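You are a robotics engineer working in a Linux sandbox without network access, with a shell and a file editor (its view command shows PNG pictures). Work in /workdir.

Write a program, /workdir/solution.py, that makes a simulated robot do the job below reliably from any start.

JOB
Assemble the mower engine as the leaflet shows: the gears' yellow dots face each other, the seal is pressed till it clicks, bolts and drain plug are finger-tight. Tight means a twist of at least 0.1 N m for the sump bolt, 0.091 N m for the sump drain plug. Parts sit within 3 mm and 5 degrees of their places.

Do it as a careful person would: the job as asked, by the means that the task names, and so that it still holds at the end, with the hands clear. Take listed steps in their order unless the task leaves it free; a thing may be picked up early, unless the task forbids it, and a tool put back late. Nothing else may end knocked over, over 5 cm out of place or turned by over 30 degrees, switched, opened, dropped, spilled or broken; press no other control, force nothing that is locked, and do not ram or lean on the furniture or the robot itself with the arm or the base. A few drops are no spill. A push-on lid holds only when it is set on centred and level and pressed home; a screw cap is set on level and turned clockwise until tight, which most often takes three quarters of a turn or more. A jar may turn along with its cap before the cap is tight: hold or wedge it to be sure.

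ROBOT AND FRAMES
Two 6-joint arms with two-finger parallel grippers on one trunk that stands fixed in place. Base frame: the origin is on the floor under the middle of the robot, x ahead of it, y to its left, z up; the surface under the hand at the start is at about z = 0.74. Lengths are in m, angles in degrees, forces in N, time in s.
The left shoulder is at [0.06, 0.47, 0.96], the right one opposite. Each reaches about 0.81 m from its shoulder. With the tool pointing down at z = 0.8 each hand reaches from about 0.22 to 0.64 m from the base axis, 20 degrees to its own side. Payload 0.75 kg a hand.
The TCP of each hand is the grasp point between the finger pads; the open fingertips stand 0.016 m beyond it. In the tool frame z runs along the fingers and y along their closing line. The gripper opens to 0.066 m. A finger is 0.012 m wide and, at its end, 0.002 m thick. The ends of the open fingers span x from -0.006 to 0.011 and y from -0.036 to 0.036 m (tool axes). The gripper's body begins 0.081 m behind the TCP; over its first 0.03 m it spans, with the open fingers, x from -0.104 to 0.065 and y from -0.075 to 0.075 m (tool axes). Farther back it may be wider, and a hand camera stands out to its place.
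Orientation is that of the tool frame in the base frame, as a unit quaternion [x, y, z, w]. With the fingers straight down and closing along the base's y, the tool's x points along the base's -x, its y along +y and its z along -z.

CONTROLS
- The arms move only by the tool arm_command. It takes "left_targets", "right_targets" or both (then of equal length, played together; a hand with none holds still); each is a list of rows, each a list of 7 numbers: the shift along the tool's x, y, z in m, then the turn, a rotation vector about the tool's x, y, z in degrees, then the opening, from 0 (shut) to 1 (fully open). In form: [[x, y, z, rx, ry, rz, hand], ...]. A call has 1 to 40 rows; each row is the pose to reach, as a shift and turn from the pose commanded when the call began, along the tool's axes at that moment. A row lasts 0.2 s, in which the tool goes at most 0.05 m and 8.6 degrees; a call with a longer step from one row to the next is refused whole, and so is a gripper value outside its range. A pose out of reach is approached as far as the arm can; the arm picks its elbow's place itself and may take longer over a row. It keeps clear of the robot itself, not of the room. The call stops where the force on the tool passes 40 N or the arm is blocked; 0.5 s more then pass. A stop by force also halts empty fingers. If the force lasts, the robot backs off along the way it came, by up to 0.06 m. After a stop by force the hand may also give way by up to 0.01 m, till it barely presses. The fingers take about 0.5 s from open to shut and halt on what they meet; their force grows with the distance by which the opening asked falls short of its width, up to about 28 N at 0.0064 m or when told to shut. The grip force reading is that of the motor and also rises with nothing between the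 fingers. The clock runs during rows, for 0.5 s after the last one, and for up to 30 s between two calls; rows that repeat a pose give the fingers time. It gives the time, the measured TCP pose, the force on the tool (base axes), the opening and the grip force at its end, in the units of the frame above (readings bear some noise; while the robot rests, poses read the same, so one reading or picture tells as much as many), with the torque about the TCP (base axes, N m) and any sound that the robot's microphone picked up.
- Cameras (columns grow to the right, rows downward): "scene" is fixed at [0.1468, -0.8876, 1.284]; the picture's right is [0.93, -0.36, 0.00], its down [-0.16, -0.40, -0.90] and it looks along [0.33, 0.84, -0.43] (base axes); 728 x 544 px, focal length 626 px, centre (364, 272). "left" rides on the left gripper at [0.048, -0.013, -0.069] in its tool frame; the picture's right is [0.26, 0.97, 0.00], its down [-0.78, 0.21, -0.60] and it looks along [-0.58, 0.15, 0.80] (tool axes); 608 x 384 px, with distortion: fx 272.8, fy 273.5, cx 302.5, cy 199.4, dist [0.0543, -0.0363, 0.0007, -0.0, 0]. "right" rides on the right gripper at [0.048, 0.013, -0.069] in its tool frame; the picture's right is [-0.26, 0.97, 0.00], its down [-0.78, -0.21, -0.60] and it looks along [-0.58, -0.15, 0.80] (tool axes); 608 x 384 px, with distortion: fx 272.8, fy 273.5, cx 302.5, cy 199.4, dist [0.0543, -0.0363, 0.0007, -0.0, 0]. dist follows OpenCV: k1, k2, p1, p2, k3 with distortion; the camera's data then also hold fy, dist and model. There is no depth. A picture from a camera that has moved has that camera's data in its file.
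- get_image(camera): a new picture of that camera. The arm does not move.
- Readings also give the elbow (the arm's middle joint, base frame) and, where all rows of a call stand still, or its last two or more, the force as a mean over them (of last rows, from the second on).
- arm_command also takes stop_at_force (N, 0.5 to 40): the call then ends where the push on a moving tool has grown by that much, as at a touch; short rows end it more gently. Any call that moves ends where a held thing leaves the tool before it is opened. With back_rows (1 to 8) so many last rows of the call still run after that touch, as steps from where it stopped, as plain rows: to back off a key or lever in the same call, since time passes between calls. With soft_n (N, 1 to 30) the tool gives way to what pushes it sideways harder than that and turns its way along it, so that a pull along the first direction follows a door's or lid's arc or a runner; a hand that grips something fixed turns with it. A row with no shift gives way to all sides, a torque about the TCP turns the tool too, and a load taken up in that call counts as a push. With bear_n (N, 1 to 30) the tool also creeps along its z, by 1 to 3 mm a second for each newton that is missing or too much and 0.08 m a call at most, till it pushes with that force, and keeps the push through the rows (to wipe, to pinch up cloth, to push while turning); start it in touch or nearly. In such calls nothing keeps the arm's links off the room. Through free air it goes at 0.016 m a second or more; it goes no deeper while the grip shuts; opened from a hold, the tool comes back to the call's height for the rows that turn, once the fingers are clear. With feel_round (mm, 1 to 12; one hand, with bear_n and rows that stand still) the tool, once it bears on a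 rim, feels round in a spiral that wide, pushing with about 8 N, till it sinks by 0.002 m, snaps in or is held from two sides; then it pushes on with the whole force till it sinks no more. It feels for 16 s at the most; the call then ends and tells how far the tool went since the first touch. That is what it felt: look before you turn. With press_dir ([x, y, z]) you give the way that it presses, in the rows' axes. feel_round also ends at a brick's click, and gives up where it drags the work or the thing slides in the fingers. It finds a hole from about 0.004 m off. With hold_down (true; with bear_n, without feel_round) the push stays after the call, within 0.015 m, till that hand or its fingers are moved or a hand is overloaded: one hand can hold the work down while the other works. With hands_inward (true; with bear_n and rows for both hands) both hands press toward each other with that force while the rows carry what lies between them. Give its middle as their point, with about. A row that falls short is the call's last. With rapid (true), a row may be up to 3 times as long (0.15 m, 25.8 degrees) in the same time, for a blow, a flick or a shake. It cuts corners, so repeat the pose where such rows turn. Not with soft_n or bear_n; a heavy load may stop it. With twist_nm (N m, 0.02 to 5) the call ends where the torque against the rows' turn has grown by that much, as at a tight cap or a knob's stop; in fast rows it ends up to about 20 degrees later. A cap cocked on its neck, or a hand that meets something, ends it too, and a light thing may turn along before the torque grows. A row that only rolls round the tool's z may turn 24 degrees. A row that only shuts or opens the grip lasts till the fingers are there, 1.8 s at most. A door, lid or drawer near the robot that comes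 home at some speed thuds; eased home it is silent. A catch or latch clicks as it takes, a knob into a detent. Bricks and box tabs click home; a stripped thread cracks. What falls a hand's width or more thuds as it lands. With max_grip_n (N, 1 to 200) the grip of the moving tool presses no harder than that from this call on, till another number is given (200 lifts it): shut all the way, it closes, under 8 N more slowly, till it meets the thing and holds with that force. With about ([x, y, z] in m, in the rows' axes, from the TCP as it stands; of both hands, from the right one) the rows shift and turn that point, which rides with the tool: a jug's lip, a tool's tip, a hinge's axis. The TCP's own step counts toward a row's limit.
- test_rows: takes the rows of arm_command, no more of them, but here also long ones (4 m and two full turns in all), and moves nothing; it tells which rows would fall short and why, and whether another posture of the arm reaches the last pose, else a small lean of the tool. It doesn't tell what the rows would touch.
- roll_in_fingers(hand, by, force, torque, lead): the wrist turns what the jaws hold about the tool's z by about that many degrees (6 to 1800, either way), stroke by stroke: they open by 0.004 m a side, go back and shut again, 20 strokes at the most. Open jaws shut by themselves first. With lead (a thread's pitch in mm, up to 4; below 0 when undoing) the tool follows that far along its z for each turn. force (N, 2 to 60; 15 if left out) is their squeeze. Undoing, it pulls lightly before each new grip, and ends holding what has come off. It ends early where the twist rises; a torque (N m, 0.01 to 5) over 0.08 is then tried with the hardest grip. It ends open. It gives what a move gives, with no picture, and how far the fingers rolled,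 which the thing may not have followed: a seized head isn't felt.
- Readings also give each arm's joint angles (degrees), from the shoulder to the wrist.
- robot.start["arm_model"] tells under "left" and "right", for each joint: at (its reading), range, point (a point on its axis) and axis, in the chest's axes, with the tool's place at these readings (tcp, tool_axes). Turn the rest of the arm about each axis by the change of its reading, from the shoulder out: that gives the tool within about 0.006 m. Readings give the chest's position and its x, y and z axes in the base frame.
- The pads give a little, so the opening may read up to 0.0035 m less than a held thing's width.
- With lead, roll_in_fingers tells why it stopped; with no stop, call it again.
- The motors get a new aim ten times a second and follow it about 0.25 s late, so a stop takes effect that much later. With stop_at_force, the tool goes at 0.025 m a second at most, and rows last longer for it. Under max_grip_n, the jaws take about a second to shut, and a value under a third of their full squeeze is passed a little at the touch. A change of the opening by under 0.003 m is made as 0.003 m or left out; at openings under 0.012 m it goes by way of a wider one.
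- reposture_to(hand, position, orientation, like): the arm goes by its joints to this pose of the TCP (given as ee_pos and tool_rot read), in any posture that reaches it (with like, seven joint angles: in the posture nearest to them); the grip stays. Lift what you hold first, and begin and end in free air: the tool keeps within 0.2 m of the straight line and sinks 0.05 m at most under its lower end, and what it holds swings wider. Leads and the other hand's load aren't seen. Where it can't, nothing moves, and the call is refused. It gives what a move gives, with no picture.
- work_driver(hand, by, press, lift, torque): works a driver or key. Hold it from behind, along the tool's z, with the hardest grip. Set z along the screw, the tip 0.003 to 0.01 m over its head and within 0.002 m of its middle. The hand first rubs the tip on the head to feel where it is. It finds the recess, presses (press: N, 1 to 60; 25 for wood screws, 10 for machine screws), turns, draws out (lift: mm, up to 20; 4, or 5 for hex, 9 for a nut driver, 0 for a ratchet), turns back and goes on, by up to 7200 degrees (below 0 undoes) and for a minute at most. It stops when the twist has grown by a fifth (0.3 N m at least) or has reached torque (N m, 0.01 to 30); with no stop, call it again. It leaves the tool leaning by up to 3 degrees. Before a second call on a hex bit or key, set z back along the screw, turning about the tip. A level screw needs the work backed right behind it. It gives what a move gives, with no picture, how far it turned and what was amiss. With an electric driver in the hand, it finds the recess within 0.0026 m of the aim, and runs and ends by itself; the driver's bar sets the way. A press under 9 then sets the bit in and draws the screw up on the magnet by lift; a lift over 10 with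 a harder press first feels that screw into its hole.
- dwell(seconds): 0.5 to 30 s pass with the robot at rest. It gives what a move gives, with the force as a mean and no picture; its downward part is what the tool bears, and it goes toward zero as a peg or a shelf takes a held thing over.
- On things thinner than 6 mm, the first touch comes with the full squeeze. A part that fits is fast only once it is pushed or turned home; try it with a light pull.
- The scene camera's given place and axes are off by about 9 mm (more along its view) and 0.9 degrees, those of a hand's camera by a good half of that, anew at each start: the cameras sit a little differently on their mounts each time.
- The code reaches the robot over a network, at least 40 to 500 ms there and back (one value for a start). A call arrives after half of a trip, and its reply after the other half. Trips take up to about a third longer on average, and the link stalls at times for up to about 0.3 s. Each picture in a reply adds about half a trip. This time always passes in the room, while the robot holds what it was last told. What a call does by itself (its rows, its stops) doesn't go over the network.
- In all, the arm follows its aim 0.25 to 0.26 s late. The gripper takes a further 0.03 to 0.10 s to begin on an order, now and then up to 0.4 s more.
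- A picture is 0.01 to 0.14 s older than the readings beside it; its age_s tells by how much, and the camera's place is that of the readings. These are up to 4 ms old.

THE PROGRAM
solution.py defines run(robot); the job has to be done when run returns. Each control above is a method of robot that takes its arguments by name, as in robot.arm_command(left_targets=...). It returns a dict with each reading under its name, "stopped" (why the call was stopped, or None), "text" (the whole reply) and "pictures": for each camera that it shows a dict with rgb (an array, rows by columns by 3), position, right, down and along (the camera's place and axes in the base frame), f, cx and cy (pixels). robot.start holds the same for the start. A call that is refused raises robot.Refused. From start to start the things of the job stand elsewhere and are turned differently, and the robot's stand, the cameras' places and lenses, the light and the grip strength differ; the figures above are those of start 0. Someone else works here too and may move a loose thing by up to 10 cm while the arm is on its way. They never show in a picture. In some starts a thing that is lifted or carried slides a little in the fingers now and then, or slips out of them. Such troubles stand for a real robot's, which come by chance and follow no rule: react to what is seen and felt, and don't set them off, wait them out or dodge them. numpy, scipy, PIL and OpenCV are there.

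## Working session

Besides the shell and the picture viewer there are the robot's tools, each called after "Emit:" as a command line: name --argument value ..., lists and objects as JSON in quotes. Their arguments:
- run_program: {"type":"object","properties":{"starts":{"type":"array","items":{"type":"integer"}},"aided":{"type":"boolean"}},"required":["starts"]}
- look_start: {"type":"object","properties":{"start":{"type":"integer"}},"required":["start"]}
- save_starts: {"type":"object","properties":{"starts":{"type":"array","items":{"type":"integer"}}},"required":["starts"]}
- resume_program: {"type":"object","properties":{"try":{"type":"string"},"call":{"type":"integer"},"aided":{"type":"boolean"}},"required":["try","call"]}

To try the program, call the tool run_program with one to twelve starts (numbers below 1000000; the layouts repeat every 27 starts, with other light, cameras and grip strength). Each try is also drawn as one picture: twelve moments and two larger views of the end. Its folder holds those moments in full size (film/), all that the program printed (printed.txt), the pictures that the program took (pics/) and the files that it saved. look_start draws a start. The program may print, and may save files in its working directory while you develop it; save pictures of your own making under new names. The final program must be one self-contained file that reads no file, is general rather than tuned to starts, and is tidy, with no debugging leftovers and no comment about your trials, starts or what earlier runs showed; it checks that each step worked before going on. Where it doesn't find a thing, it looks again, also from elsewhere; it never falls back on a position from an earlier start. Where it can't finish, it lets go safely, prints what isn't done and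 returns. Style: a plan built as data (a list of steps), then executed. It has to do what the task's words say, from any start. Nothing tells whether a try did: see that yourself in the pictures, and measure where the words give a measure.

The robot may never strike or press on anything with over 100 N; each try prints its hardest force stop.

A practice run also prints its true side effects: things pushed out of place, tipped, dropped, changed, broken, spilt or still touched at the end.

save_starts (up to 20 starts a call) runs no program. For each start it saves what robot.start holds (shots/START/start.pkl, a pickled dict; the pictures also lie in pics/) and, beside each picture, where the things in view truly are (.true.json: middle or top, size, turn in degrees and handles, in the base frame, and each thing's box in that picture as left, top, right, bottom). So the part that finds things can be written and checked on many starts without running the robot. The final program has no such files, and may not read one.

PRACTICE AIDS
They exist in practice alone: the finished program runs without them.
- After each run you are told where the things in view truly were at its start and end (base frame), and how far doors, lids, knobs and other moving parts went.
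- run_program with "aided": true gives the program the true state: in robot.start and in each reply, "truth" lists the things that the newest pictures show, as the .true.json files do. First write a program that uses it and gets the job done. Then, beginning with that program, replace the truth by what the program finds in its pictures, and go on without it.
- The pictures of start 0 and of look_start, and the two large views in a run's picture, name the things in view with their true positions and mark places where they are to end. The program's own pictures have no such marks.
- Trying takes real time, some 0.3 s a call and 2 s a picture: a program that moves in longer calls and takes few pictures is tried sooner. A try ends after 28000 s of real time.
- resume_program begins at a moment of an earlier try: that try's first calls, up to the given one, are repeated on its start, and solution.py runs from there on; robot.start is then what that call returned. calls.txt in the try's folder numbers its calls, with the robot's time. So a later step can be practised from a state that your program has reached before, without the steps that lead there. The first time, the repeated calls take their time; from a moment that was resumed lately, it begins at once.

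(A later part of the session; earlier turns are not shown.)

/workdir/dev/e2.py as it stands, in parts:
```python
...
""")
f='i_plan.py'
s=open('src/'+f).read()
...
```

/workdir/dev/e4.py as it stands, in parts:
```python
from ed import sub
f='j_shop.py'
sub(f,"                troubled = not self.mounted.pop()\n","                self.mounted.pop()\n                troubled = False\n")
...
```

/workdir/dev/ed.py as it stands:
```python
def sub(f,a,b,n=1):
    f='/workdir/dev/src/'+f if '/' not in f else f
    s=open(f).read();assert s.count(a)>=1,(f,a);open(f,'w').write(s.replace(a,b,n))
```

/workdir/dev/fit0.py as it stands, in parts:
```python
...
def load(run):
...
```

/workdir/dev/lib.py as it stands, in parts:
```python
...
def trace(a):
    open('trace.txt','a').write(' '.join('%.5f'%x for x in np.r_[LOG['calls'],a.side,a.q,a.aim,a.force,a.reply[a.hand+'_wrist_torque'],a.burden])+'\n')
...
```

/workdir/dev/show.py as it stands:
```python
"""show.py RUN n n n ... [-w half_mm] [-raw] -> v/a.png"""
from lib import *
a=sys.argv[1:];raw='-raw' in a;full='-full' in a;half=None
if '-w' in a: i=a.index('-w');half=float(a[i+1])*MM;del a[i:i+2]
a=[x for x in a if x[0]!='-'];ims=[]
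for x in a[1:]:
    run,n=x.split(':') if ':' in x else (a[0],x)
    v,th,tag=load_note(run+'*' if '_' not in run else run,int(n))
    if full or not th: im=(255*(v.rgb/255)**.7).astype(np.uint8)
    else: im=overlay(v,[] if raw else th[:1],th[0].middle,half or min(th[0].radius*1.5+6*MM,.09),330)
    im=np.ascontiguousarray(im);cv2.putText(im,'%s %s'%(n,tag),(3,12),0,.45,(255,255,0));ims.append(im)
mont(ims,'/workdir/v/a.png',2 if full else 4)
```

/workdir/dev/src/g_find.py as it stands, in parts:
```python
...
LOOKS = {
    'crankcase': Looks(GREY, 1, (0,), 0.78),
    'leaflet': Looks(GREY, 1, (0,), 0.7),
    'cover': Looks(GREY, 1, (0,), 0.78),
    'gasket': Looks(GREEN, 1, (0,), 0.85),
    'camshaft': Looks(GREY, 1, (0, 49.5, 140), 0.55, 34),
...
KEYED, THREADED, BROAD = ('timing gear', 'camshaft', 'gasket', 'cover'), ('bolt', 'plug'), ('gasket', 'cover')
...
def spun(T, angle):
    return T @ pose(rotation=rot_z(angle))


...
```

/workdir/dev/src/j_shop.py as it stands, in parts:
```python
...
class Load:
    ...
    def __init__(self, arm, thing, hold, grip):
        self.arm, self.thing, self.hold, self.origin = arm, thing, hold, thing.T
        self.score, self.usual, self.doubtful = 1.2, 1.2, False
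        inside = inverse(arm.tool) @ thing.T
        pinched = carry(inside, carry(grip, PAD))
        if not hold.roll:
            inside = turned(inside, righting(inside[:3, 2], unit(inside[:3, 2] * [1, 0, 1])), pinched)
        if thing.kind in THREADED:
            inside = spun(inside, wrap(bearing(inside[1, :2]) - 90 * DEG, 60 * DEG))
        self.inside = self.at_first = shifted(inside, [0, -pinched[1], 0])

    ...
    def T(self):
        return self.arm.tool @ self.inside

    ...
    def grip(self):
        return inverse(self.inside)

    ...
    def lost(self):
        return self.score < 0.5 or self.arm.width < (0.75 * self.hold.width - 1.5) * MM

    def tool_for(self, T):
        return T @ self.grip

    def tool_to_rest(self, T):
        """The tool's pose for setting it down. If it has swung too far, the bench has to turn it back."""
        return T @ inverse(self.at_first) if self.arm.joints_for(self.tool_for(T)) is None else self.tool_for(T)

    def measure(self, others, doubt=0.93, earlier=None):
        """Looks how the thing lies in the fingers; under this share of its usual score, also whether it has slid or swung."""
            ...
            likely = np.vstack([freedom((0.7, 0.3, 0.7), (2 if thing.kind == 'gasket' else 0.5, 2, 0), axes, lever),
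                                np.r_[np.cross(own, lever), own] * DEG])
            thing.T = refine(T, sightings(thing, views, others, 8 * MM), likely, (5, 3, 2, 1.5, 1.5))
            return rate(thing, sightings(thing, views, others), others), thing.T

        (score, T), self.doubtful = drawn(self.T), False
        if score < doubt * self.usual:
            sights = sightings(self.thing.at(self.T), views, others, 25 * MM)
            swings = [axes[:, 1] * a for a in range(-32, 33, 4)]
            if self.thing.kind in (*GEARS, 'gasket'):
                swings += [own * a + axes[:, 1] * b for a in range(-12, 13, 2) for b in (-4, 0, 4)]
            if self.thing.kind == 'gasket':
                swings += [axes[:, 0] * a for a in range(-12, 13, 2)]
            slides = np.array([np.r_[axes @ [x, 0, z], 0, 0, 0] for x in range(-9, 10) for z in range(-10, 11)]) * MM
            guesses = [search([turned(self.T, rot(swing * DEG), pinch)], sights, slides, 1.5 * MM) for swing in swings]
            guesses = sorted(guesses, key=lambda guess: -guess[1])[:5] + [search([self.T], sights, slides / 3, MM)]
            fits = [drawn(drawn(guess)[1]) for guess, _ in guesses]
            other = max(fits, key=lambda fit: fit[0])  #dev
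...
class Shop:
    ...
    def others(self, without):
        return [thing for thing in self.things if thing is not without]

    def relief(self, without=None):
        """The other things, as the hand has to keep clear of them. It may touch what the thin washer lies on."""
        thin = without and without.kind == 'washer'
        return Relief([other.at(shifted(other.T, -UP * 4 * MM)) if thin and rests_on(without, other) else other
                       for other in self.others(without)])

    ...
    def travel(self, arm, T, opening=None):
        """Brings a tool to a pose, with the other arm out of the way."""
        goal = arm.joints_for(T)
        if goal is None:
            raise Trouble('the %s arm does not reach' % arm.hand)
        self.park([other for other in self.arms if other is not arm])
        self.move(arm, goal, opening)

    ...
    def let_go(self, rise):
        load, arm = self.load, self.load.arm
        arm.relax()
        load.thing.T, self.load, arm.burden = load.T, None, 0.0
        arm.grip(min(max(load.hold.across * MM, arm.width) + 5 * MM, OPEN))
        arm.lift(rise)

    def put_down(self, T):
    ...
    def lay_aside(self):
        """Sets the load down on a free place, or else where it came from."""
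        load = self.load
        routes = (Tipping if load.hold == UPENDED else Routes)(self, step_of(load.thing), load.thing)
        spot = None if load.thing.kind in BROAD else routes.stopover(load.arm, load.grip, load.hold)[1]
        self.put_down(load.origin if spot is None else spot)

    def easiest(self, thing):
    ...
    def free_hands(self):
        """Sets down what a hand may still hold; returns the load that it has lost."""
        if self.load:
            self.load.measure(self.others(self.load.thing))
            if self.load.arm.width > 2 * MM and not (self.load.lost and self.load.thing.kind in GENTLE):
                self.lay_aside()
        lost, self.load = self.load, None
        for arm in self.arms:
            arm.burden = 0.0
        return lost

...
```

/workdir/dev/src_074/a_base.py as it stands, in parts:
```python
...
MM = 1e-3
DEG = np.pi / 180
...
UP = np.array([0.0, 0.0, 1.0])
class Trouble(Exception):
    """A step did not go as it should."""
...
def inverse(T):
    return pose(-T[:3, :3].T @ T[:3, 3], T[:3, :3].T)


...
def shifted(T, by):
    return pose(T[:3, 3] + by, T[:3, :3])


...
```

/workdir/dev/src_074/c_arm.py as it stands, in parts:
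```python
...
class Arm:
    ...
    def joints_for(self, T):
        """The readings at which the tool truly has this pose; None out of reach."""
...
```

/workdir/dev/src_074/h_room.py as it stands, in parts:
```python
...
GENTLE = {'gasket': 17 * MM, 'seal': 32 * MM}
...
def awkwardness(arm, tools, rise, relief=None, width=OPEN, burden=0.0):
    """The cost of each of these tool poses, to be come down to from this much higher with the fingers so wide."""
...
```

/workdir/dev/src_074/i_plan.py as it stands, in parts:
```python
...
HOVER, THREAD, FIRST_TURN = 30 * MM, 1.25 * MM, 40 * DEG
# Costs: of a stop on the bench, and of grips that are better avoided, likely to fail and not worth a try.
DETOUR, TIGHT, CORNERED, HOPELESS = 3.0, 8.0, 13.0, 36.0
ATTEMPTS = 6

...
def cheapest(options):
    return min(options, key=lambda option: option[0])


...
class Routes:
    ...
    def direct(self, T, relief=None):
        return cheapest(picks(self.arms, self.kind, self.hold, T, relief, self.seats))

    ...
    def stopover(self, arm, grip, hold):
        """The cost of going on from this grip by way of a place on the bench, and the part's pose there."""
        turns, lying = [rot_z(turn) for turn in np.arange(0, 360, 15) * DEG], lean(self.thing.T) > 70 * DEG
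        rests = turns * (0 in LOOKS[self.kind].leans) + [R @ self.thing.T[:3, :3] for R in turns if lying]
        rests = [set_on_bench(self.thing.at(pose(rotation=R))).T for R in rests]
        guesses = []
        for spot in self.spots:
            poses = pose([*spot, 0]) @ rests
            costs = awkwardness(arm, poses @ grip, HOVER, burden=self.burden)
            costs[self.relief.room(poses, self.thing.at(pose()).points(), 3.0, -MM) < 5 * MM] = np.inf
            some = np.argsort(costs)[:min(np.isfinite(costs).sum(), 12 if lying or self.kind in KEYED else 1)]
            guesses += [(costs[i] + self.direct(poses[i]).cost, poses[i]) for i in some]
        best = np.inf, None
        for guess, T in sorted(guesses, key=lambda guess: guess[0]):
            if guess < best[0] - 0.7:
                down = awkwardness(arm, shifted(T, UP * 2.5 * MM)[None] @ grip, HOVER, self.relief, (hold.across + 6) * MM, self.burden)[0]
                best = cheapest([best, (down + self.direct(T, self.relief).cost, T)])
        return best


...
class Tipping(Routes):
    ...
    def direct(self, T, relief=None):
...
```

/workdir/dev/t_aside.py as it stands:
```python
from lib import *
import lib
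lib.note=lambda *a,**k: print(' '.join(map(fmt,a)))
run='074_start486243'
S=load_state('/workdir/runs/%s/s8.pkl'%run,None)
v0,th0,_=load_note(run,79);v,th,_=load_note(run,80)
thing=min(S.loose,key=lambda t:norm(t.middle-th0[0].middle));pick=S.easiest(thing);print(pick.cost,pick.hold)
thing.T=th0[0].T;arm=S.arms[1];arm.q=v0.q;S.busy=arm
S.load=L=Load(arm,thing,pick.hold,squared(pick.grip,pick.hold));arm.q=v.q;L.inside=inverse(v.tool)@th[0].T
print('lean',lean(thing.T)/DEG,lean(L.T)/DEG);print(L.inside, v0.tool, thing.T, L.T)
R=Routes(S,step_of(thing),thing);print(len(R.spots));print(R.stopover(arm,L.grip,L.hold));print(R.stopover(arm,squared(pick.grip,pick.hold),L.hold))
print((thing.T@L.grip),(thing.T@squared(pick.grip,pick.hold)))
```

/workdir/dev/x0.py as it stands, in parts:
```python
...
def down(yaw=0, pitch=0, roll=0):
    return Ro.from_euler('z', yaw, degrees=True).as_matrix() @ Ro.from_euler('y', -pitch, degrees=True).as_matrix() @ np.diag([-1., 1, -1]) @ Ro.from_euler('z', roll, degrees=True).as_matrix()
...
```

```bash
cd /workdir/dev; export OMP_NUM_THREADS=1; python - <<'E'
from ed import sub
sub('i_plan.py',"""        rests = turns * (0 in LOOKS[self.kind].leans) + [R @ self.thing.T[:3, :3] for R in turns if lying]
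""","""        rolled = min((spun(self.thing.T, turn * DEG) for turn in range(-60, 61, 3)), key=lambda T: T[2] @ grip[:, 2] + abs(T[2] @ grip[:, 1]))
        rests = turns * (0 in LOOKS[self.kind].leans) + [R @ rolled[:3, :3] for R in turns if lying]
""")
sub('i_plan.py',"guesses += [(costs[i] + self.direct(poses[i]).cost, poses[i]) for i in some]","guesses += [(costs[i] + min(self.direct(poses[i]).cost, DEAD_END), poses[i]) for i in some]")
sub('i_plan.py',"best = cheapest([best, (down + self.direct(T, self.relief).cost, T)])","best = cheapest([best, (down + min(self.direct(T, self.relief).cost, DEAD_END), T)])")
sub('i_plan.py',"""# Costs: of a stop on the bench, and of grips that are better avoided, likely to fail and not worth a try.
DETOUR, TIGHT, CORNERED, HOPELESS = 3.0, 8.0, 13.0, 36.0
ATTEMPTS = 6""","""# Costs: of a stop on the bench; of grips that are better avoided, likely to fail and not worth a try; of a stop with no way on.
DETOUR, TIGHT, CORNERED, HOPELESS, DEAD_END = 3.0, 8.0, 13.0, 36.0, 100.0
ATTEMPTS = 8""")
sub('j_shop.py',"""        if thing.kind in THREADED:
            inside = spun""","""        if thing.kind in THREADED and not hold.cost:
            inside = spun""")
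sub('j_shop.py',"""        return self.score < 0.5 or self.arm.width < (0.75 * self.hold.width - 1.5) * MM

    def tool_for(self, T):
        return T @ self.grip

    def tool_to_rest(self, T):
        \"\"\"The tool's pose for setting it down. If it has swung too far, the bench has to turn it back.\"\"\"
        return T @ inverse(self.at_first) if self.arm.joints_for(self.tool_for(T)) is None else self.tool_for(T)
""","""        return self.gone or self.score < 0.5 or self.arm.width < (0.75 * self.hold.width - 1.5) * MM

    @property
    def gone(self):
        \"\"\"Whether the fingers are empty. Where they hold softly, only the picture tells.\"\"\"
        return self.score < 0.65 if self.thing.kind in GENTLE else self.arm.width < 2 * MM

    def tool_for(self, T):
        return T @ self.grip

    def tool_to_rest(self, T, relief):
        \"\"\"The tool's pose for setting it down. If it has swung too far, the bench has to turn it back.\"\"\"
        cost = awkwardness(self.arm, shifted(self.tool_for(T), UP * 4 * MM)[None], HOVER, relief, self.arm.width)[0]
        return self.tool_for(T) if np.isfinite(cost) else T @ inverse(self.at_first)
""")
sub('j_shop.py',"""            swings = [axes[:, 1] * a for a in range(-32, 33, 4)]
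""","""            # Swung edge on, the seal would fit any straight edge behind it.
            swings = [axes[:, 1] * a for a in range(-32, 33, 4) if abs(a) < 13 or self.thing.kind != 'seal']
""")
sub('j_shop.py',"""        load, arm = self.load, self.load.arm
        self.travel(arm, shifted(load.tool_to_rest(T), UP * HOVER))
        load.measure(self.others(load.thing))
        tool = load.tool_to_rest(T)
""","""        load, arm, relief = self.load, self.load.arm, self.relief(self.load.thing)
        self.travel(arm, shifted(load.tool_to_rest(T, relief), UP * HOVER))
        load.measure(self.others(load.thing))
        if load.gone:
            raise Trouble('the %s is not in the fingers' % load.thing.kind)
        tool = load.tool_to_rest(T, relief)
""")
sub('j_shop.py',"""        spot = None if load.thing.kind in BROAD else routes.stopover(load.arm, load.grip, load.hold)[1]
        self.put_down(load.origin if spot is None else spot)
""","""        for grip in () if load.thing.kind in BROAD else (load.grip, inverse(load.at_first)):
            _, spot = routes.stopover(load.arm, grip, load.hold)
            if spot is not None:
                return self.put_down(spot)
        self.put_down(load.origin)
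""")
sub('j_shop.py',"""            if self.load.arm.width > 2 * MM and not (self.load.lost and self.load.thing.kind in GENTLE):
""","""            if not self.load.gone:
""")
E
python t_aside.py | tail -16; cd ..; grep -h "measure seal\|measure gasket" runs/07[14]_start*/log.txt | awk '{print $4, $(NF-2), $(NF-1), $NF}' | sort -k2 -n | head -24 | tr '\n' ';';  W=170 dev/lg.sh 074_start646535 6 7 'haul\|bear \|stroke [0-9]' 
```

```text
48
(np.float64(9.606082747035927), array([[ 0.15,  0.28,  0.95,  0.43],
       [-0.07,  0.96, -0.27, -0.4 ],
       [-0.99, -0.03,  0.16,  0.74],
       [ 0.  ,  0.  ,  0.  ,  1.  ]]))
(np.float64(9.7443741344408), array([[-0.29, -0.81,  0.51,  0.38],
       [ 0.34,  0.4 ,  0.85, -0.24],
       [-0.89,  0.42,  0.16,  0.74],
       [ 0.  ,  0.  ,  0.  ,  1.  ]]))
[[-0.79 -0.6   0.07  0.58]
 [-0.29  0.47  0.84 -0.01]
 [-0.54  0.64 -0.55  0.76]
 [ 0.    0.    0.    1.  ]] [[-0.66 -0.7   0.28  0.58]
 [-0.44  0.66  0.61 -0.  ]
 [-0.61  0.28 -0.74  0.76]
 [ 0.    0.    0.    1.  ]]
gasket 0.01 17.70 #104;gasket 0.01 17.70 #105;seal 0.07 32.90 #176;seal 0.07 32.90 #177;seal 0.11 33.30 #168;seal 0.12 32.50 #161;seal 0.16 34.80 #241;seal 0.46 32.90 #167;seal 0.56 32.90 #174;seal 0.56 32.90 #175;seal 0.58 32.50 #159;seal 0.58 32.50 #160;seal 0.61 32.90 #173;seal 0.69 32.40 #169;seal 0.70 32.20 #240;gasket 0.74 18.00 #103;seal 0.74 32.40 #168;seal 0.74 32.90 #153;seal 0.75 32.10 #166;seal 0.76 32.20 #164;seal 0.76 32.30 #177;seal 0.76 32.30 #227;seal 0.78 32.50 #158;seal 0.78 33.00 #222;332 ===== 6 dowel real 747 cpu 109
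332 pick dowel left 1.17 H(9.5,0,0) 0.00
334 recognise dowel [-0.3 -0.3 0 0 0.0 0] 1.05 #54
361 at grip [-2.1 0.5 -2.8 1.2 1.4 -0.1]
362 recognise dowel [0.1 0.2 -0.1 0 0.0 0] 1.19 #55
363 shut 8.80 31.10 [1.3 0 1.9 0 0.2 0.2]
365 measure dowel [-0.4 0 -0.4 -0.1 0.4 0] 1.11 8.80 #56
367 measure dowel [-0.2 0 0.3 0.1 -1.0 0] 1.14 8.80 #57
380 over mouth [-1.7 1.8 -4.6 0.2 0.1 0.1]
381 dipped 0.16 [-0.8 3.5 0 0.6 -0.5 -0.1] [-4.6 2.0 3.6]
383 measure dowel [-0.1 0 0.2 0.1 -0.1 0] 1.05 8.80 #58
394 over mouth [-2.1 0.6 -4.8 0.5 0.7 -0.2]
395 dipped 0.04 [-1.9 2.0 0 0.8 0.4 -0.1] [0 1.0 5.0]
397 measure dowel [0 0 0.0 0.1 -0.3 0] 1.07 8.80 #59
408 over mouth [-1.7 1.3 -4.2 1.1 0.9 -0.1]
409 dipped -0.26 [-1.2 3.6 0 1.4 0.5 0] [-3.6 1.8 7.1]
412 measure dowel [0.1 -0.1 -0.2 -0.3 0.8 0] 1.03 8.80 #60
425 over mouth [-1.8 1.7 -4.3 0.6 0.9 0.3]
426 dipped -0.20 [-1.6 2.9 0 1.0 0.4 0.3] [-2.6 1.0 5.1]
429 measure dowel [0 0 -0.1 -0.1 -0.1 0] 1.05 8.80 #61
439 over mouth [-0.5 0.3 -3.3 0.3 0.1 0.1]
440 dipped -0.22 [0.9 2.5 0 0.7 -0.4 0.1] [-5.0 3.0 8.5]
443 measure dowel [0.1 0 -0.1 0 0.1 0] 1.01 8.80 #62
449 over mouth [-0.6 0.8 -3.2 0.4 0.2 0.2]
450 dipped -0.14 [-1.8 3.8 0 0.7 -0.3 0.3] [-5.3 3.7 11.6]
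453 measure dowel [0.1 0.1 -0.3 -0.2 -0.1 0] 1.09 8.80 #63
462 over mouth [-0.6 0.8 -3.8 0.4 0.2 -0.1]
463 dipped -3.21 [0.8 0.1 0 0.4 -0.7 -0.2] [-4.6 1.2 6.3]
466 measure dowel [0.7 0 -0.2 0 2.0 0] 1.13 8.80 #64
473 over mouth [-1.2 0.1 -2.9 0.3 0.6 -0.3]
474 dipped 0.41 [-0.9 2.0 0 0.4 0.3 -0.2] [-7.8 3.5 14.0]
477 measure dowel [0.1 0 -0.1 0 0 0.0] 1.15 8.80 #65
487 over mouth [-1.4 0.7 -4.2 0.6 0.2 0.3]
488 dipped 0.77 [-2.6 1.3 0 0.8 -0.3 0.3] [-6.0 3.3 13.5]
491 measure dowel [0.1 0 -0.2 0 0.2 0] 1.06 8.80 #66
498 over mouth [-0.5 0.5 -2.6 0.3 0 0.1]
499 dipped -3.18 [1.2 0.3 0 0.4 -0.6 0] [-1.8 1.4 6.0]
500 TROUBLE the dowel does not go in
501 measure dowel [0.6 0.2 1.5 0 2.2 0.1] 1.18 8.80 #67
503 measure dowel [0.3 0 -0.2 0.1 1.2 0] 1.13 8.80 #68
511 down [0.6 6.1 -0.1 1.5 -0.3 -0.1]
586 stock bolt [0.5 0.1 0.7] 0.90
586 stock dowel [0.6 0.2 0.7] 0.82
586 found
586 pick dowel left 1.17 H(9.5,0,0) 0.00
589 recognise dowel [0 -0.1 -0.1 0 0.0 0] 1.13 #69
629 at grip [4.5 -1.6 8.5 -0.6 -1.2 0.1]
629 TROUBLE the left hand does not get down to the dowel
701 stock dowel [0.6 0.2 0.8] 0.84
701 found
701 pick dowel left 1.24 H(9.5,0,0) 0.00
704 recognise dowel [-0.3 0.4 0 0.0 0 0.0] 1.09 #70
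713 at grip [-0.8 -0.1 0.2 -0.2 -0.4 0.1]
714 recognise dowel [-0.3 0 0 0.0 0 0.0] 1.11 #71
715 shut 8.80 31.00 [-0.5 0 0.5 0 -0.1 -0.1]
717 measure dowel [0.2 0 0.1 0 0.2 0] 1.22 8.80 #72
719 measure dowel [0.7 0 0.0 0 0.7 0] 1.07 8.80 #73
723 over mouth [-1.4 0.3 -3.2 -0.3 0.4 -0.6]
724 dipped -0.54 [-1.1 -0.4 0 -0.6 -0.2 -0.6] [-4.9 2.4 20.1]
729 measure dowel [0 -0.1 -1.9 0.1 0.1 0] 1.08 8.80 #74
731 measure dowel [0 -0.1 -2.1 0.1 -0.3 0] 1.05 8.80 #75
738 over mouth [-0.8 0.6 -3.6 0 0 1.9]
739 dipped -0.76 [-0.3 -0.1 0 -0.5 -0.6 1.9] [-4.8 2.3 19.2]
744 measure dowel [-0.5 0.1 -0.4 0 0.7 0] 1.01 8.80 #76
751 over mouth [-1.2 0.8 -4.3 0 0.8 0.6]
752 dipped -1.83 [-0.3 1.1 0 -0.5 0.1 0.7] [-5.6 3.0 17.8]
764 seated 0.48 [0.6 -0.8 0 0 -0.2 0.5] [-1.6 1.4 1.3]
768 gauge dowel [0.1 -0.2 2.9 0 0 129.5] 2.88 1.20 #77
768 stand left 2.67 0.00
770 gauge dowel [0.1 0 3.3 0 0 129.5] 3.29 1.14 #78
770 stand left 0.96 0.00
776 touched [0.9 -0.6 3.9 -0.1 -0.3 0.6] [-1.3 0.8 8.6]
786 pressed [0.2 0.1 0.1 0.1 -0.2 -0.1] [-0.9 -0.2 33.9]
789 gauge dowel [0.1 -0.1 -1.4 0 0 129.5] -1.45 1.06 #79
789 ===== 7 dowel real 1143 cpu 134
789 rake with 9.91 now inf left 9.46 H(40.3,0,0)
792 recognise bolt [-0.6 -0.7 0 -1.2 0.8 0.6] 1.13 #80
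799 at grip [0.1 0.5 0.6 0.1 0.1 0]
800 recognise bolt [-0.2 0.7 0 -0.4 0.3 -0.6] 1.07 #81
801 shut 11.90 31.00 [-0.7 0 -0.5 -11.8 -0.2 -2.1]
803 measure bolt [1.0 0 -0.5 0.1 -0.3 0] 1.09 11.90 #82
805 measure bolt [0.2 -0.1 -0.9 -0.1 0.6 0] 0.74 11.90 #83
805 stroke of 6.58 [565.0 196.8 741.5] [0 58.0 0] 55.93 26.00
809 behind [-0.4 0.4 -0.3 0.1 0 0.1] [-2.0 0.4 0.8] #84
811 raked [-0.6 2.5 -0.1 0 0.2 0.1] [7.4 -2.8 -2.5] #85
813 measure bolt [0 0 -0.2 0.2 0.2 0] 0.92 11.90 #86
827 sought [566.6 259.7 750.1] (dowel [560.6 378.0 750.0] 0.00 0.56) #87
831 measure bolt [-0.5 -0.1 2.6 0.5 -3.5 0.1] 1.19 11.90 #88
833 down [0.2 -0.4 -0.9 0 -0.4 -0.1]
836 pick dowel left 1.17 H(9.5,0,0) 0.00
839 recognise dowel [3.0 0 0 0.0 0 0.0] 0.08 #89
839 TROUBLE the dowel is not where it was
911 stock bolt [0.5 0.1 0.7] 0.86
911 stock dowel [0.6 0.4 0.8] 0.11
911 found
912 gauge dowel [-0.5 0 -3.0 0 0.0 0] -3.00 0.00 #90
912 stand left 0.50 0.00
915 gauge dowel [-0.5 0 -3.4 0 0 0] -3.41 0.56 #91
915 stand left 2.36 0.00
917 gauge dowel [-0.1 0 -3.7 0 0 0] -3.72 0.63 #92
917 stand left 0.00 0.00
927 touched [0.2 0.4 -3.5 0.3 0.1 -0.2] [-3.1 4.3 0.1]
927 pressed [0.2 0.4 -3.5 0.3 0.1 -0.2] [-3.1 4.3 0.1]
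930 gauge dowel [-0.7 0.2 -7.0 0 0 0] -6.99 1.28 #93
```

```bash
cd /workdir/dev; export OMP_NUM_THREADS=1; cat tr.py; python tr.py 074_start646535 333 352;  python tr.py 074_start646535 588 612; python show.py 074_start646535 84 85 86 87 -full
```

```text
"""tr.py RUN from to : q-aim and force per call"""
import sys,glob,numpy as np
np.set_printoptions(precision=2,suppress=True,linewidth=200)
D=np.loadtxt(glob.glob('/workdir/runs/%s*/trace.txt'%sys.argv[1])[0])
for r in D[(D[:,0]>=int(sys.argv[2]))&(D[:,0]<=int(sys.argv[3]))]:
    print(int(r[0]),np.degrees(r[2:8]).round(1),np.degrees(r[2:8]-r[8:14]),r[14:17],r[17:20])
333 [45.5 49.3 55.7 -3.6 71.8 94.7] [-0.07 -2.06 -2.42 -0.57  1.34 -0.03] [ 0.  -0.1  1.5] [ 0.1   0.12 -0.02]
335 [45.5 50.9 56.4 -3.6 69.5 95.2] [-0.01 -2.14 -2.21 -0.63  1.04  0.09] [ 0.4 -0.1  2.3] [ 0.13  0.09 -0.02]
336 [45.5 51.  56.5 -3.3 70.  94.9] [ 0.06 -2.11 -2.11 -0.53  0.69  0.23] [-1.3  1.1  0.8] [-0.1  -0.15 -0.02]
337 [45.4 51.5 56.5 -3.2 70.3 94.9] [ 0.04 -2.15 -1.94 -0.66  0.75  0.29] [-0.4  0.1  1.3] [0.05 0.03 0.  ]
338 [45.4 51.7 56.5 -3.  69.8 94.8] [ 0.05 -1.84 -2.76 -0.6   1.62  0.3 ] [ 2.2 -0.8  1.6] [ 0.18  0.07 -0.02]
339 [45.4 52.1 56.5 -2.9 70.  94.8] [ 0.08 -2.05 -2.25 -0.64  0.74  0.36] [-2.4  2.2  1.2] [-0.08 -0.12 -0.01]
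340 [45.4 52.6 56.5 -2.9 70.4 94.8] [ 0.06 -1.87 -2.18 -0.59  1.01  0.14] [-4.7  2.9  0.4] [-0.04 -0.06 -0.02]
341 [45.4 52.1 59.1 -2.9 67.5 94.6] [ 0.07 -0.25 -2.23 -0.6   1.33  0.14] [ 6.8 -7.2 -2.4] [0.07 0.1  0.02]
342 [45.4 52.  58.2 -3.  68.7 94.6] [ 0.07 -2.   -1.5  -0.75  0.75  0.03] [-5.9  5.8  0.3] [-0.16 -0.08  0.02]
343 [45.4 52.5 57.2 -2.9 69.8 94.6] [ 0.03 -1.94 -1.72 -0.68  0.97  0.03] [-5.7  6.1  0.8] [-0.07 -0.11 -0.06]
344 [45.4 53.1 56.2 -2.8 70.8 94.6] [ 0.03 -2.   -1.7  -0.65  0.93  0.03] [-7.5  5.9  0.3] [-0.05 -0.12 -0.06]
345 [45.3 53.  58.2 -2.6 68.4 94.6] [ 0.05 -0.18 -2.34 -0.54  1.39  0.03] [ 6.9 -7.6 -3.1] [0.12 0.06 0.  ]
346 [45.4 53.  57.6 -2.6 69.6 94.8] [ 0.07 -1.73 -1.38 -0.5   0.78  0.22] [-4.7  4.7  0.5] [-0.11 -0.02 -0.01]
347 [45.4 53.  57.1 -2.7 70.1 94.4] [ 0.06 -2.01 -1.39 -0.38  0.77  0.05] [-5.4  5.7 -0.2] [-0.1  -0.07  0.  ]
348 [45.4 52.9 58.5 -2.8 68.  94.7] [ 0.09 -0.09 -2.46 -0.7   1.38  0.07] [ 7.2 -7.7 -2.1] [0.07 0.09 0.01]
349 [45.4 53.2 56.7 -3.6 68.  95. ] [-0.25 -2.2  -1.5  -0.4   1.23 -0.1 ] [-4.8  4.4  1.2] [0.08 0.1  0.02]
350 [45.4 52.9 59.8 -3.1 65.3 94.9] [ 0.11  0.14 -2.98 -0.74  1.82  0.44] [ 6.7 -6.9 -2.4] [0.17 0.07 0.01]
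351 [45.4 52.8 59.  -3.  66.7 94.7] [ 0.1  -2.24 -1.29 -0.72  0.53  0.38] [-6.5  5.7  1.2] [-0.07 -0.1  -0.04]
352 [45.3 53.7 57.4 -2.9 68.3 94.5] [ 0.04 -1.76 -2.25 -0.65  1.38  0.19] [-5.7  6.1  0.2] [-0.09 -0.11  0.  ]
588 [ 12.   35.   97.1  -4.5  52.3 151.9] [-0.07  0.39 -0.1  -0.09  0.3   0.01] [0.6 0.1 1.6] [-0.02  0.15  0.05]
590 [ 11.9  35.3  97.2  -4.4  50.2 151.9] [-0.05  0.82  0.3  -0.35  0.38  0.2 ] [-0.1  0.1  0.5] [ 0.05  0.14 -0.03]
591 [ 12.   35.3  97.8  -4.4  49.  151.9] [-0.13  1.34 -0.38  0.04  0.61 -0.24] [ 4.3 -1.2 -0.5] [ 0.08  0.15 -0.01]
592 [ 12.   35.3  97.8  -4.4  49.4 152. ] [-0.13  1.03  0.93 -0.1  -0.61 -0.06] [-3.4  0.3 -0.9] [-0.06 -0.15 -0.02]
593 [ 12.   35.3  97.7  -4.4  49.5 152.1] [-0.07  1.43  0.38 -0.13  0.36  0.07] [-1.2  1.1 -1.3] [ 0.02 -0.06 -0.02]
594 [ 12.1  35.3  97.7  -4.5  49.4 152.3] [-0.02  1.47  0.53 -0.14  0.2   0.18] [ 1.3  0.  -1.5] [-0.02  0.09  0.05]
595 [ 12.1  35.3  97.7  -3.9  49.3 151.9] [ 0.18  1.58  0.51 -0.21  0.27  0.44] [-0.7  0.4 -2.6] [ 0.04 -0.12  0.  ]
596 [ 12.1  35.2  97.8  -3.7  49.1 151.7] [ 0.29  1.57  0.6  -0.09  0.03  0.36] [ 2.2 -1.  -2.3] [ 0.07  0.18 -0.05]
597 [ 12.   35.1  97.8  -3.7  49.3 151.4] [ 0.23  1.26  1.26 -0.12 -0.84  0.13] [-0.9  0.5 -2.1] [-0.02 -0.18 -0.01]
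598 [ 12.   35.1  97.6  -4.   49.2 152.1] [ 0.08  1.6   0.49  0.04 -0.02  0.17] [ 4.6 -1.  -3.3] [0.01 0.14 0.02]
599 [ 12.   35.1  97.4  -3.7  49.9 151.7] [ 0.06  1.31  0.97  0.23 -0.34 -0.02] [-1.6 -0.2 -1.7] [ 0.02 -0.14 -0.01]
600 [ 12.   35.1  97.4  -3.7  49.9 151.7] [ 0.01  1.42  0.76  0.47  0.05 -0.14] [-0.2 -0.3 -2.6] [-0.03  0.06  0.06]
601 [ 12.   35.1  97.2  -3.7  49.9 151.7] [-0.03  1.43  0.57  0.57  0.13 -0.22] [-1.2 -0.5 -1.3] [-0.04 -0.09  0.03]
602 [ 12.   35.1  97.2  -4.2  49.1 151.7] [-0.05  1.78 -0.21  0.16  0.51 -0.27] [ 6.2 -0.9 -2.5] [-0.01  0.13  0.04]
603 [ 12.   35.   97.6  -4.2  48.8 151.8] [-0.03  1.76 -0.09 -0.09  0.45 -0.22] [ 3.4 -0.5 -1.5] [0.   0.2  0.04]
604 [ 12.   35.   97.5  -4.3  49.6 152. ] [-0.03  1.3   1.02 -0.13 -0.44 -0.1 ] [-1.1 -0.2 -2.2] [-0.06 -0.19 -0.01]
605 [ 12.1  35.   97.3  -4.3  49.8 152.3] [-0.04  1.48  0.45 -0.1   0.4  -0.02] [ 0.4 -0.2 -1.6] [0.   0.11 0.05]
606 [ 12.1  35.   97.4  -4.3  48.6 152.3] [-0.09  1.78 -0.27 -0.01  0.34  0.04] [ 5.  -0.6 -2.1] [-0.02  0.12  0.07]
607 [ 11.8  36.7  97.5  -4.1  48.3 151.8] [-0.14 -1.44  0.55 -0.1   0.3   0.08] [-11.9   3.   24.2] [ 0.03 -0.32 -0.03]
608 [ 11.9  37.2  96.4  -4.1  50.1 151.8] [-0.14 -0.59  0.77  0.03 -0.22 -0.01] [-6.6  1.3 11.8] [ 0.04 -0.3  -0.04]
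609 [ 11.8  36.9  97.2  -4.   49.  151.7] [-0.17  0.98  0.01  0.05  0.95 -0.03] [-1.6 -0.9  6.9] [0.13 0.09 0.02]
610 [ 11.8  36.5  97.9  -4.   47.8 151.7] [-0.22  1.11  0.15 -0.07  1.12  0.09] [-3.6  2.   9.1] [0.02 0.15 0.06]
611 [ 11.8  37.3  96.4  -3.8  49.9 151.4] [-0.15 -0.01  0.82 -0.26  0.25  0.13] [-8.9  2.3  7.7] [ 0.06 -0.18 -0.01]
612 [ 11.6  36.9  97.   -3.7  48.1 151.4] [-0.3   1.26  0.3  -0.09  0.48  0.04] [ 3.3 -0.1 -1.3] [-0.01  0.13  0.  ]
```

View /workdir/v/a.png

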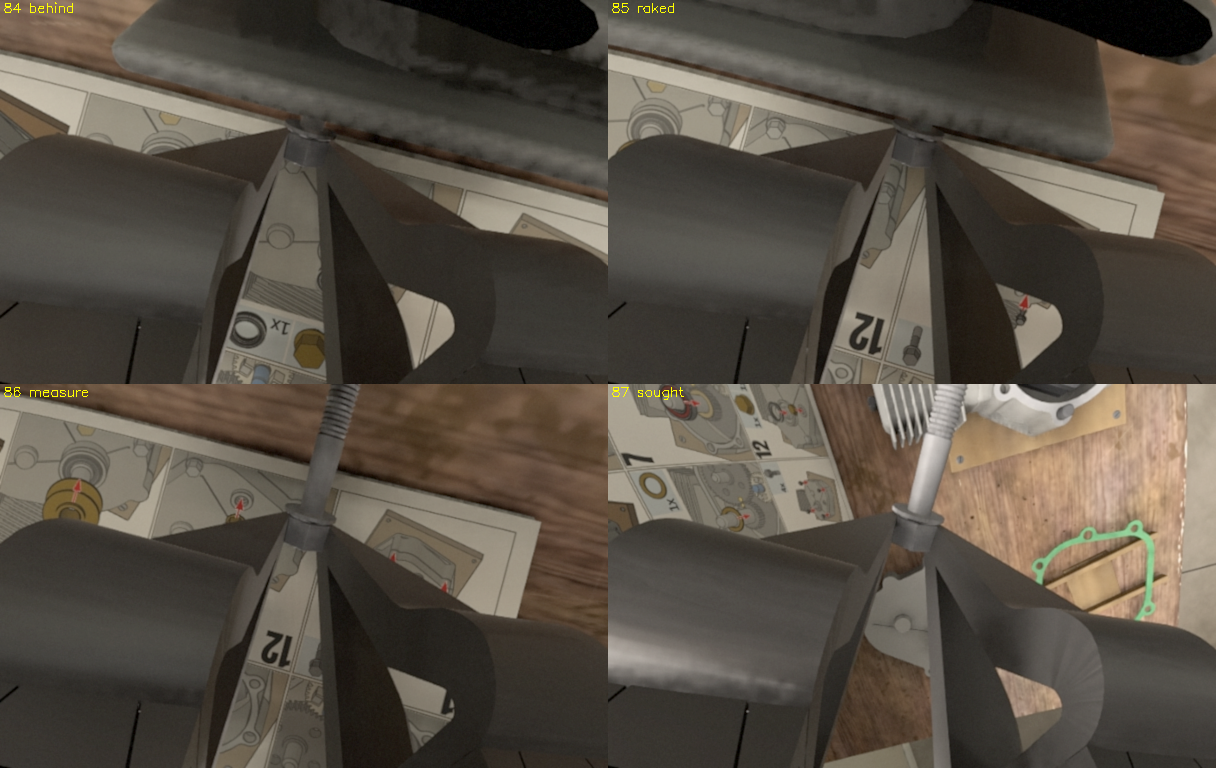

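```bash
cd /workdir/dev; export OMP_NUM_THREADS=1; python - <<'E'
import numpy as np,glob
np.set_printoptions(precision=2,suppress=True,linewidth=200)
for f in sorted(glob.glob('/workdir/runs/07[14]_*/trace.txt')):
    D=np.loadtxt(f);out=[]
    for side in(-1,1):
        d=D[D[:,1]==side];e=np.degrees(d[:,2:8]-d[:,8:14])
        bad=[]
        for i in range(len(d)-7):
            m=np.median(e[i:i+7],0)
            if (abs(m[2])>1.0 or abs(m[0])>.5) and d[i:i+7,20].max()==0 and np.median(np.abs(d[i:i+7,16]))<6: bad.append(i)
        for g in np.split(bad,np.flatnonzero(np.diff(bad)>3)+1):
            if len(g): out.append('%s %d-%d %s'%('LR'[side>0],d[g[0],0],d[g[-1]+6,0],np.median(e[g[0]:g[-1]+7],0)))
    print(f.split('/')[-2],out)
E
cat ../runs/074_start646535/printed.txt | tail -20 | cut -c1-200
```

```text
071_start190837 []
071_start365542 ['L 528-540 [ 0.09  0.35  1.   -0.04 -0.12  0.02]', 'L 1375-1402 [-0.02 -3.18 -1.64 -0.11 -0.03 -0.09]', 'L 1424-1434 [-0.07 -6.88 -3.04 -0.44  0.15  0.26]', 'L 1491-1510 [ 0.69  1.72  0.25 -0.04  0.13  0.17]', 'L 1534-1544 [ 0.3   1.7   0.28  0.13  0.1  -0.06]']
071_start42019 ['L 1434-1444 [-0.02  1.38  0.71 -0.01 -0.19 -0.1 ]', 'R 1197-1205 [ 0.05  1.49  0.82 -0.11  0.03  0.1 ]']
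071_start437028 ['R 1343-1350 [ 0.06  1.21  1.23  0.08  0.99 -0.04]', 'R 1358-1368 [0.08 0.79 0.97 0.02 1.27 0.53]']
071_start458454 ['L 850-887 [-0.    0.95 -1.17 -0.11  0.09  0.11]', 'L 975-983 [ 0.02  1.29  1.01 -0.03  0.05 -0.06]', 'L 1030-1042 [-0.04  0.54  0.95  0.02 -0.26 -0.07]', 'R 2010-2024 [-0.09  1.17  1.01  0.16 -0.18  0.03]']
071_start532048 ['R 665-708 [ 0.24  0.47  0.89 -0.15  0.14  0.11]']
071_start603037 ['L 581-710 [-0.1   0.81  1.1   0.35  0.1  -0.23]', 'R 234-252 [ 0.03  1.77 -1.07  0.09  0.95 -0.12]', 'R 262-282 [-0.    1.76 -1.1   0.05  0.86 -0.06]', 'R 645-654 [-0.05  0.93 -1.04  0.01 -0.08 -0.14]']
071_start8952 ['L 562-570 [ 0.    0.71 -1.37 -0.1   0.72  0.08]', 'L 614-627 [ 0.44  1.45  0.34 -0.01  0.02 -0.17]', 'L 916-923 [ 0.03  1.7  -1.16  0.05  1.05 -0.17]']
074_start144788 []
074_start275831 ['R 44-56 [ 0.13  0.3   1.02 -0.02 -0.03  0.18]', 'R 1335-1400 [-0.01  1.18  0.96 -0.05 -0.15 -0.13]']
074_start288289 ['R 43-55 [ 0.05  0.23  1.03  0.07 -0.26  0.05]', 'R 259-269 [ 0.07  1.19  0.81 -0.05 -0.24 -0.01]']
074_start486243 ['R 613-631 [-0.04  0.84  1.28  0.09 -0.66  0.05]', 'R 638-646 [-0.02  0.65  0.75 -0.03  0.17  0.14]']
074_start540813 ['L 30-345 [-0.08  0.44  1.03  0.05 -0.23  0.02]']
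074_start646535 ['L 7-19 [-0.07  0.28  1.11 -0.02 -0.12 -0.05]', 'L 326-370 [ 0.04 -1.96 -1.71 -0.58  0.78  0.03]', 'L 520-590 [-0.11 -0.94 -0.89  0.68  0.45 -0.51]', 'L 1449-1460 [ 0.06  1.17 -0.89 -0.16 -0.12 -2.16]']
074_start696744 []
074_start92524 ['L 1573-1580 [ 0.08  1.43  1.09  0.03 -0.14 -0.06]']
Trouble: the dowel does not go in.
Trouble: the left hand does not get down to the dowel.
Trouble: the dowel is not where it was.
Trouble: the seal lies badly in the fingers.
Trouble: the seal lies badly in the fingers.
Trouble: the left arm is held up.
Trouble: the seal lies badly in the fingers.
Trouble: the left arm is held up.
```

```bash
cd /workdir/dev; export OMP_NUM_THREADS=1; python - <<'E'
import numpy as np,glob
np.set_printoptions(precision=2,suppress=True,linewidth=200)
D=np.loadtxt('/workdir/runs/074_start646535/trace.txt')
for a,b in((322,335),(498,530)):
  for r in D[(D[:,0]>=a)&(D[:,0]<=b)]:
    print(int(r[0]),'LR'[int(r[1]>0)],np.degrees(r[2:8]).round(1),np.degrees(r[2:8]-r[8:14]),r[14:17])
E
awk '/^--- 33[23] /{p=1} /^--- 334/{p=0} p' ../runs/074_start646535/texts.txt | cut -c1-700
```

```text
322 L [ 36.   22.2 100.9  -3.1  58.4  -0.3] [-0.02 -0.58 -1.02 -0.01  0.4  -0.11] [ 3.2 -1.7 15.4]
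323 L [ 36.   22.5 101.1  -3.2  57.7  -0.2] [-0.01 -0.55 -0.92 -0.03  0.16 -0.02] [ 4.3 -3.6 16. ]
324 L [ 36.   22.9 101.2  -3.2  57.4  -0.2] [ 0.02 -0.59 -1.05 -0.03  0.41 -0.01] [ 2.4 -0.9 19.4]
325 L [ 36.   22.8 101.2  -3.2  57.3  -0.2] [ 0.02 -0.86 -1.12 -0.06  0.72 -0.  ] [-1.   1.2 26.3]
326 L [ 36.1  22.8 101.3  -3.2  57.2  -0.2] [ 0.06 -1.3  -1.15 -0.11  0.62  0.01] [ 0.3  0.9 27.9]
327 L [ 36.1  22.7 101.4  -3.2  57.1  -0.2] [ 0.05 -1.7  -1.17 -0.08  0.49  0.01] [-3.7  3.7 30.4]
328 L [ 36.   22.6 101.6  -3.   57.   -0.3] [-0.04 -2.06 -1.12  0.09  0.39 -0.11] [-1.8  2.1 28.3]
329 L [ 36.   22.6 101.6  -3.   57.   -0.4] [-0.06 -2.43 -1.22  0.14  0.45 -0.22] [ 1.5 -0.5  4.8]
330 L [ 36.   20.6 100.7  -3.   57.1  -0.5] [ 0.06 -0.95 -0.69 -0.05  0.14 -0.08] [-0.5  0.4 -3.5]
331 L [36.  13.3 95.7 -3.3 67.8 -0.1] [ 0.1  -1.24 -0.25 -0.05 -0.24 -0.01] [-0.4  0.1 -3.4]
333 L [45.5 49.3 55.7 -3.6 71.8 94.7] [-0.07 -2.06 -2.42 -0.57  1.34 -0.03] [ 0.  -0.1  1.5]
335 L [45.5 50.9 56.4 -3.6 69.5 95.2] [-0.01 -2.14 -2.21 -0.63  1.04  0.09] [ 0.4 -0.1  2.3]
498 L [ 28.   18.  110.5  -2.6  50.2   7.4] [ 0.02 -2.62 -0.61  0.87  0.14 -0.57] [-2.6  2.6 -0.3]
499 L [ 27.9  19.  110.3  -2.1  49.9   7. ] [-0.08 -3.11 -0.73  0.75  0.25 -0.48] [-1.8  1.4  6. ]
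500 L [ 27.9  16.9 109.9  -2.   49.9   7.1] [-0.21 -1.41 -0.46  0.96  0.46 -0.66] [-0.1  0.7 -2.3]
502 L [   9.9   32.4   94.9    1.    57.1 -152.5] [ 0.05 -2.3  -0.64  2.14  0.28 -0.75] [-6.   0.6  0.5]
504 L [   9.6   35.7   95.3    1.6   54.8 -153.9] [ 0.36 -2.4  -1.01  2.32  0.58 -1.42] [-1.7 -0.7  1.3]
505 L [   9.6   34.    95.4    1.5   54.7 -153.7] [ 0.36 -0.93 -0.64  2.16  0.4  -1.18] [ 0.5  0.5 -3.7]
506 L [   9.6   35.6   95.3    1.2   54.9 -153.4] [ 0.14 -2.5  -0.74  2.49  0.55 -1.36] [-3.5  0.6  0.9]
507 L [   9.6   35.6   95.1    0.7   54.9 -153. ] [ 0.15 -0.96 -0.89  2.23  0.55 -1.09] [ 0.   0.4 -2.5]
508 L [   9.6   36.1   94.8    0.5   55.  -153. ] [ 0.18 -2.16 -0.98  2.24  0.61 -1.26] [-4.6  0.8  1.7]
509 L [   9.7   34.4   94.9    0.6   55.3 -153.2] [ 0.48 -0.82 -0.79  2.1   0.17 -1.21] [ 3.8 -0.7 -2.5]
510 L [   9.5   35.9   94.8    0.7   55.1 -153.2] [ 0.37 -2.48 -0.78  2.3   0.24 -1.24] [-0.7 -0.6  1.8]
511 L [   9.5   36.6   94.9    1.6   54.5 -153.8] [ 0.24 -2.39 -1.47  2.63  1.08 -1.38] [0.2 0.7 7.3]
512 L [   9.4   35.    93.9    3.8   54.9 -154.9] [-0.03 -0.46 -0.84  2.25  0.4  -1.11] [-0.4 -0.9 -3.4]
513 L [   9.6   34.9   93.8    3.7   55.1 -154.9] [ 0.07 -0.55 -0.96  2.13  0.6  -1.09] [-0.5  0.7 -3. ]
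514 L [   9.4   30.2   92.7    4.7   58.9 -155.3] [-0.03 -0.69 -0.35  2.14 -0.21 -1.27] [ 0.4  0.2 -3.8]
515 L [-12.7 -16.5 113.4   2.4  82.8 -13. ] [-2.26 -0.96 -0.33  3.18 -0.3  -2.75] [4.1 1.1 1. ]
516 L [-17.9 -36.9 147.9  35.1  45.7 132.2] [-1.72 -0.84  0.04  4.86  0.95 -4.31] [2.1 1.4 1.7]
518 L [-17.9  17.9  88.   26.9  47.1 147.8] [-0.89 -1.34  0.15  4.38  0.68 -2.59] [-4.9 -0.9 -0.6]
520 L [ 11.7  39.   43.   14.9 102.4  83.8] [-0.5  -2.03 -0.83  1.65  0.24 -0.09] [-6.9  1.1 -2. ]
522 L [ 54.8  33.5  63.7  14.3  68.1 140.1] [ 0.16 -0.36 -1.72 -1.36  0.53  0.36] [ 5.7 -7.6  0. ]
524 L [ 17.2   3.  120.4  36.3  72.   69.7] [-0.15 -2.74 -0.8   1.06  0.25 -0.88] [ 0.2 -0.3  1.3]
526 L [46.6 22.6 82.8 11.8 95.  44.8] [ 0.13 -2.32 -0.84 -0.49  0.04  0.46] [-3.8  4.7 -1.5]
528 L [ 28.9  37.4  48.4  10.6  76.7 -22.6] [ 0.   -1.92 -1.51  0.31  1.2   0.12] [-6.9  4.5 -2. ]
530 L [ -0.5  42.   40.1 -13.3  96.6 -83.1] [-0.55 -1.39 -1.76  2.28  0.68 -0.48] [-5.7 -0.5 -1. ]
--- 332 get_image

--- 333 arm_command
t: 599.8
left_ee_pos: [0.4662, 0.0738, 0.833]
left_tool_rot: [-0.409, 0.912, -0.016, 0.037]
left_contact_force: [0.0, -0.1, 1.5]
left_wrist_torque: [0.1, 0.12, -0.02]
left_gripper_width: 0.0217
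left_finger_force: 0.0
left_joint angles: [45.5, 49.4, 0.0, 55.6, -3.6, 71.8, 94.7]
left_elbow: [0.247, 0.28, 1.1101]
right_ee_pos: [0.3268, -0.5194, 1.0322]
right_tool_rot: [0.0, 1.0, -0.003, 0.004]
right_contact_force: [0.1, 1.0, 0.1]
right_wrist_torque: [0.01, 0.0, 0.02]
right_gripper_width: 0.0486
right_finger_force: 0.0
right_joint angles: [-10.3, -16.6, 0.0, 112.9, -0.2, 83.2, -10.4]
right_elbow: [0.0322, -0.4649, 1.264]
left joints allow a turn about the tool's z of: [270.0, -80.0]
chest position: [0.0, -0.0001, 0.9601]
chest axes: [[1.0, 0.0, 0.0], [0.0, 1.0, 0.0], [0.0, 0.0, 1.0]]
```

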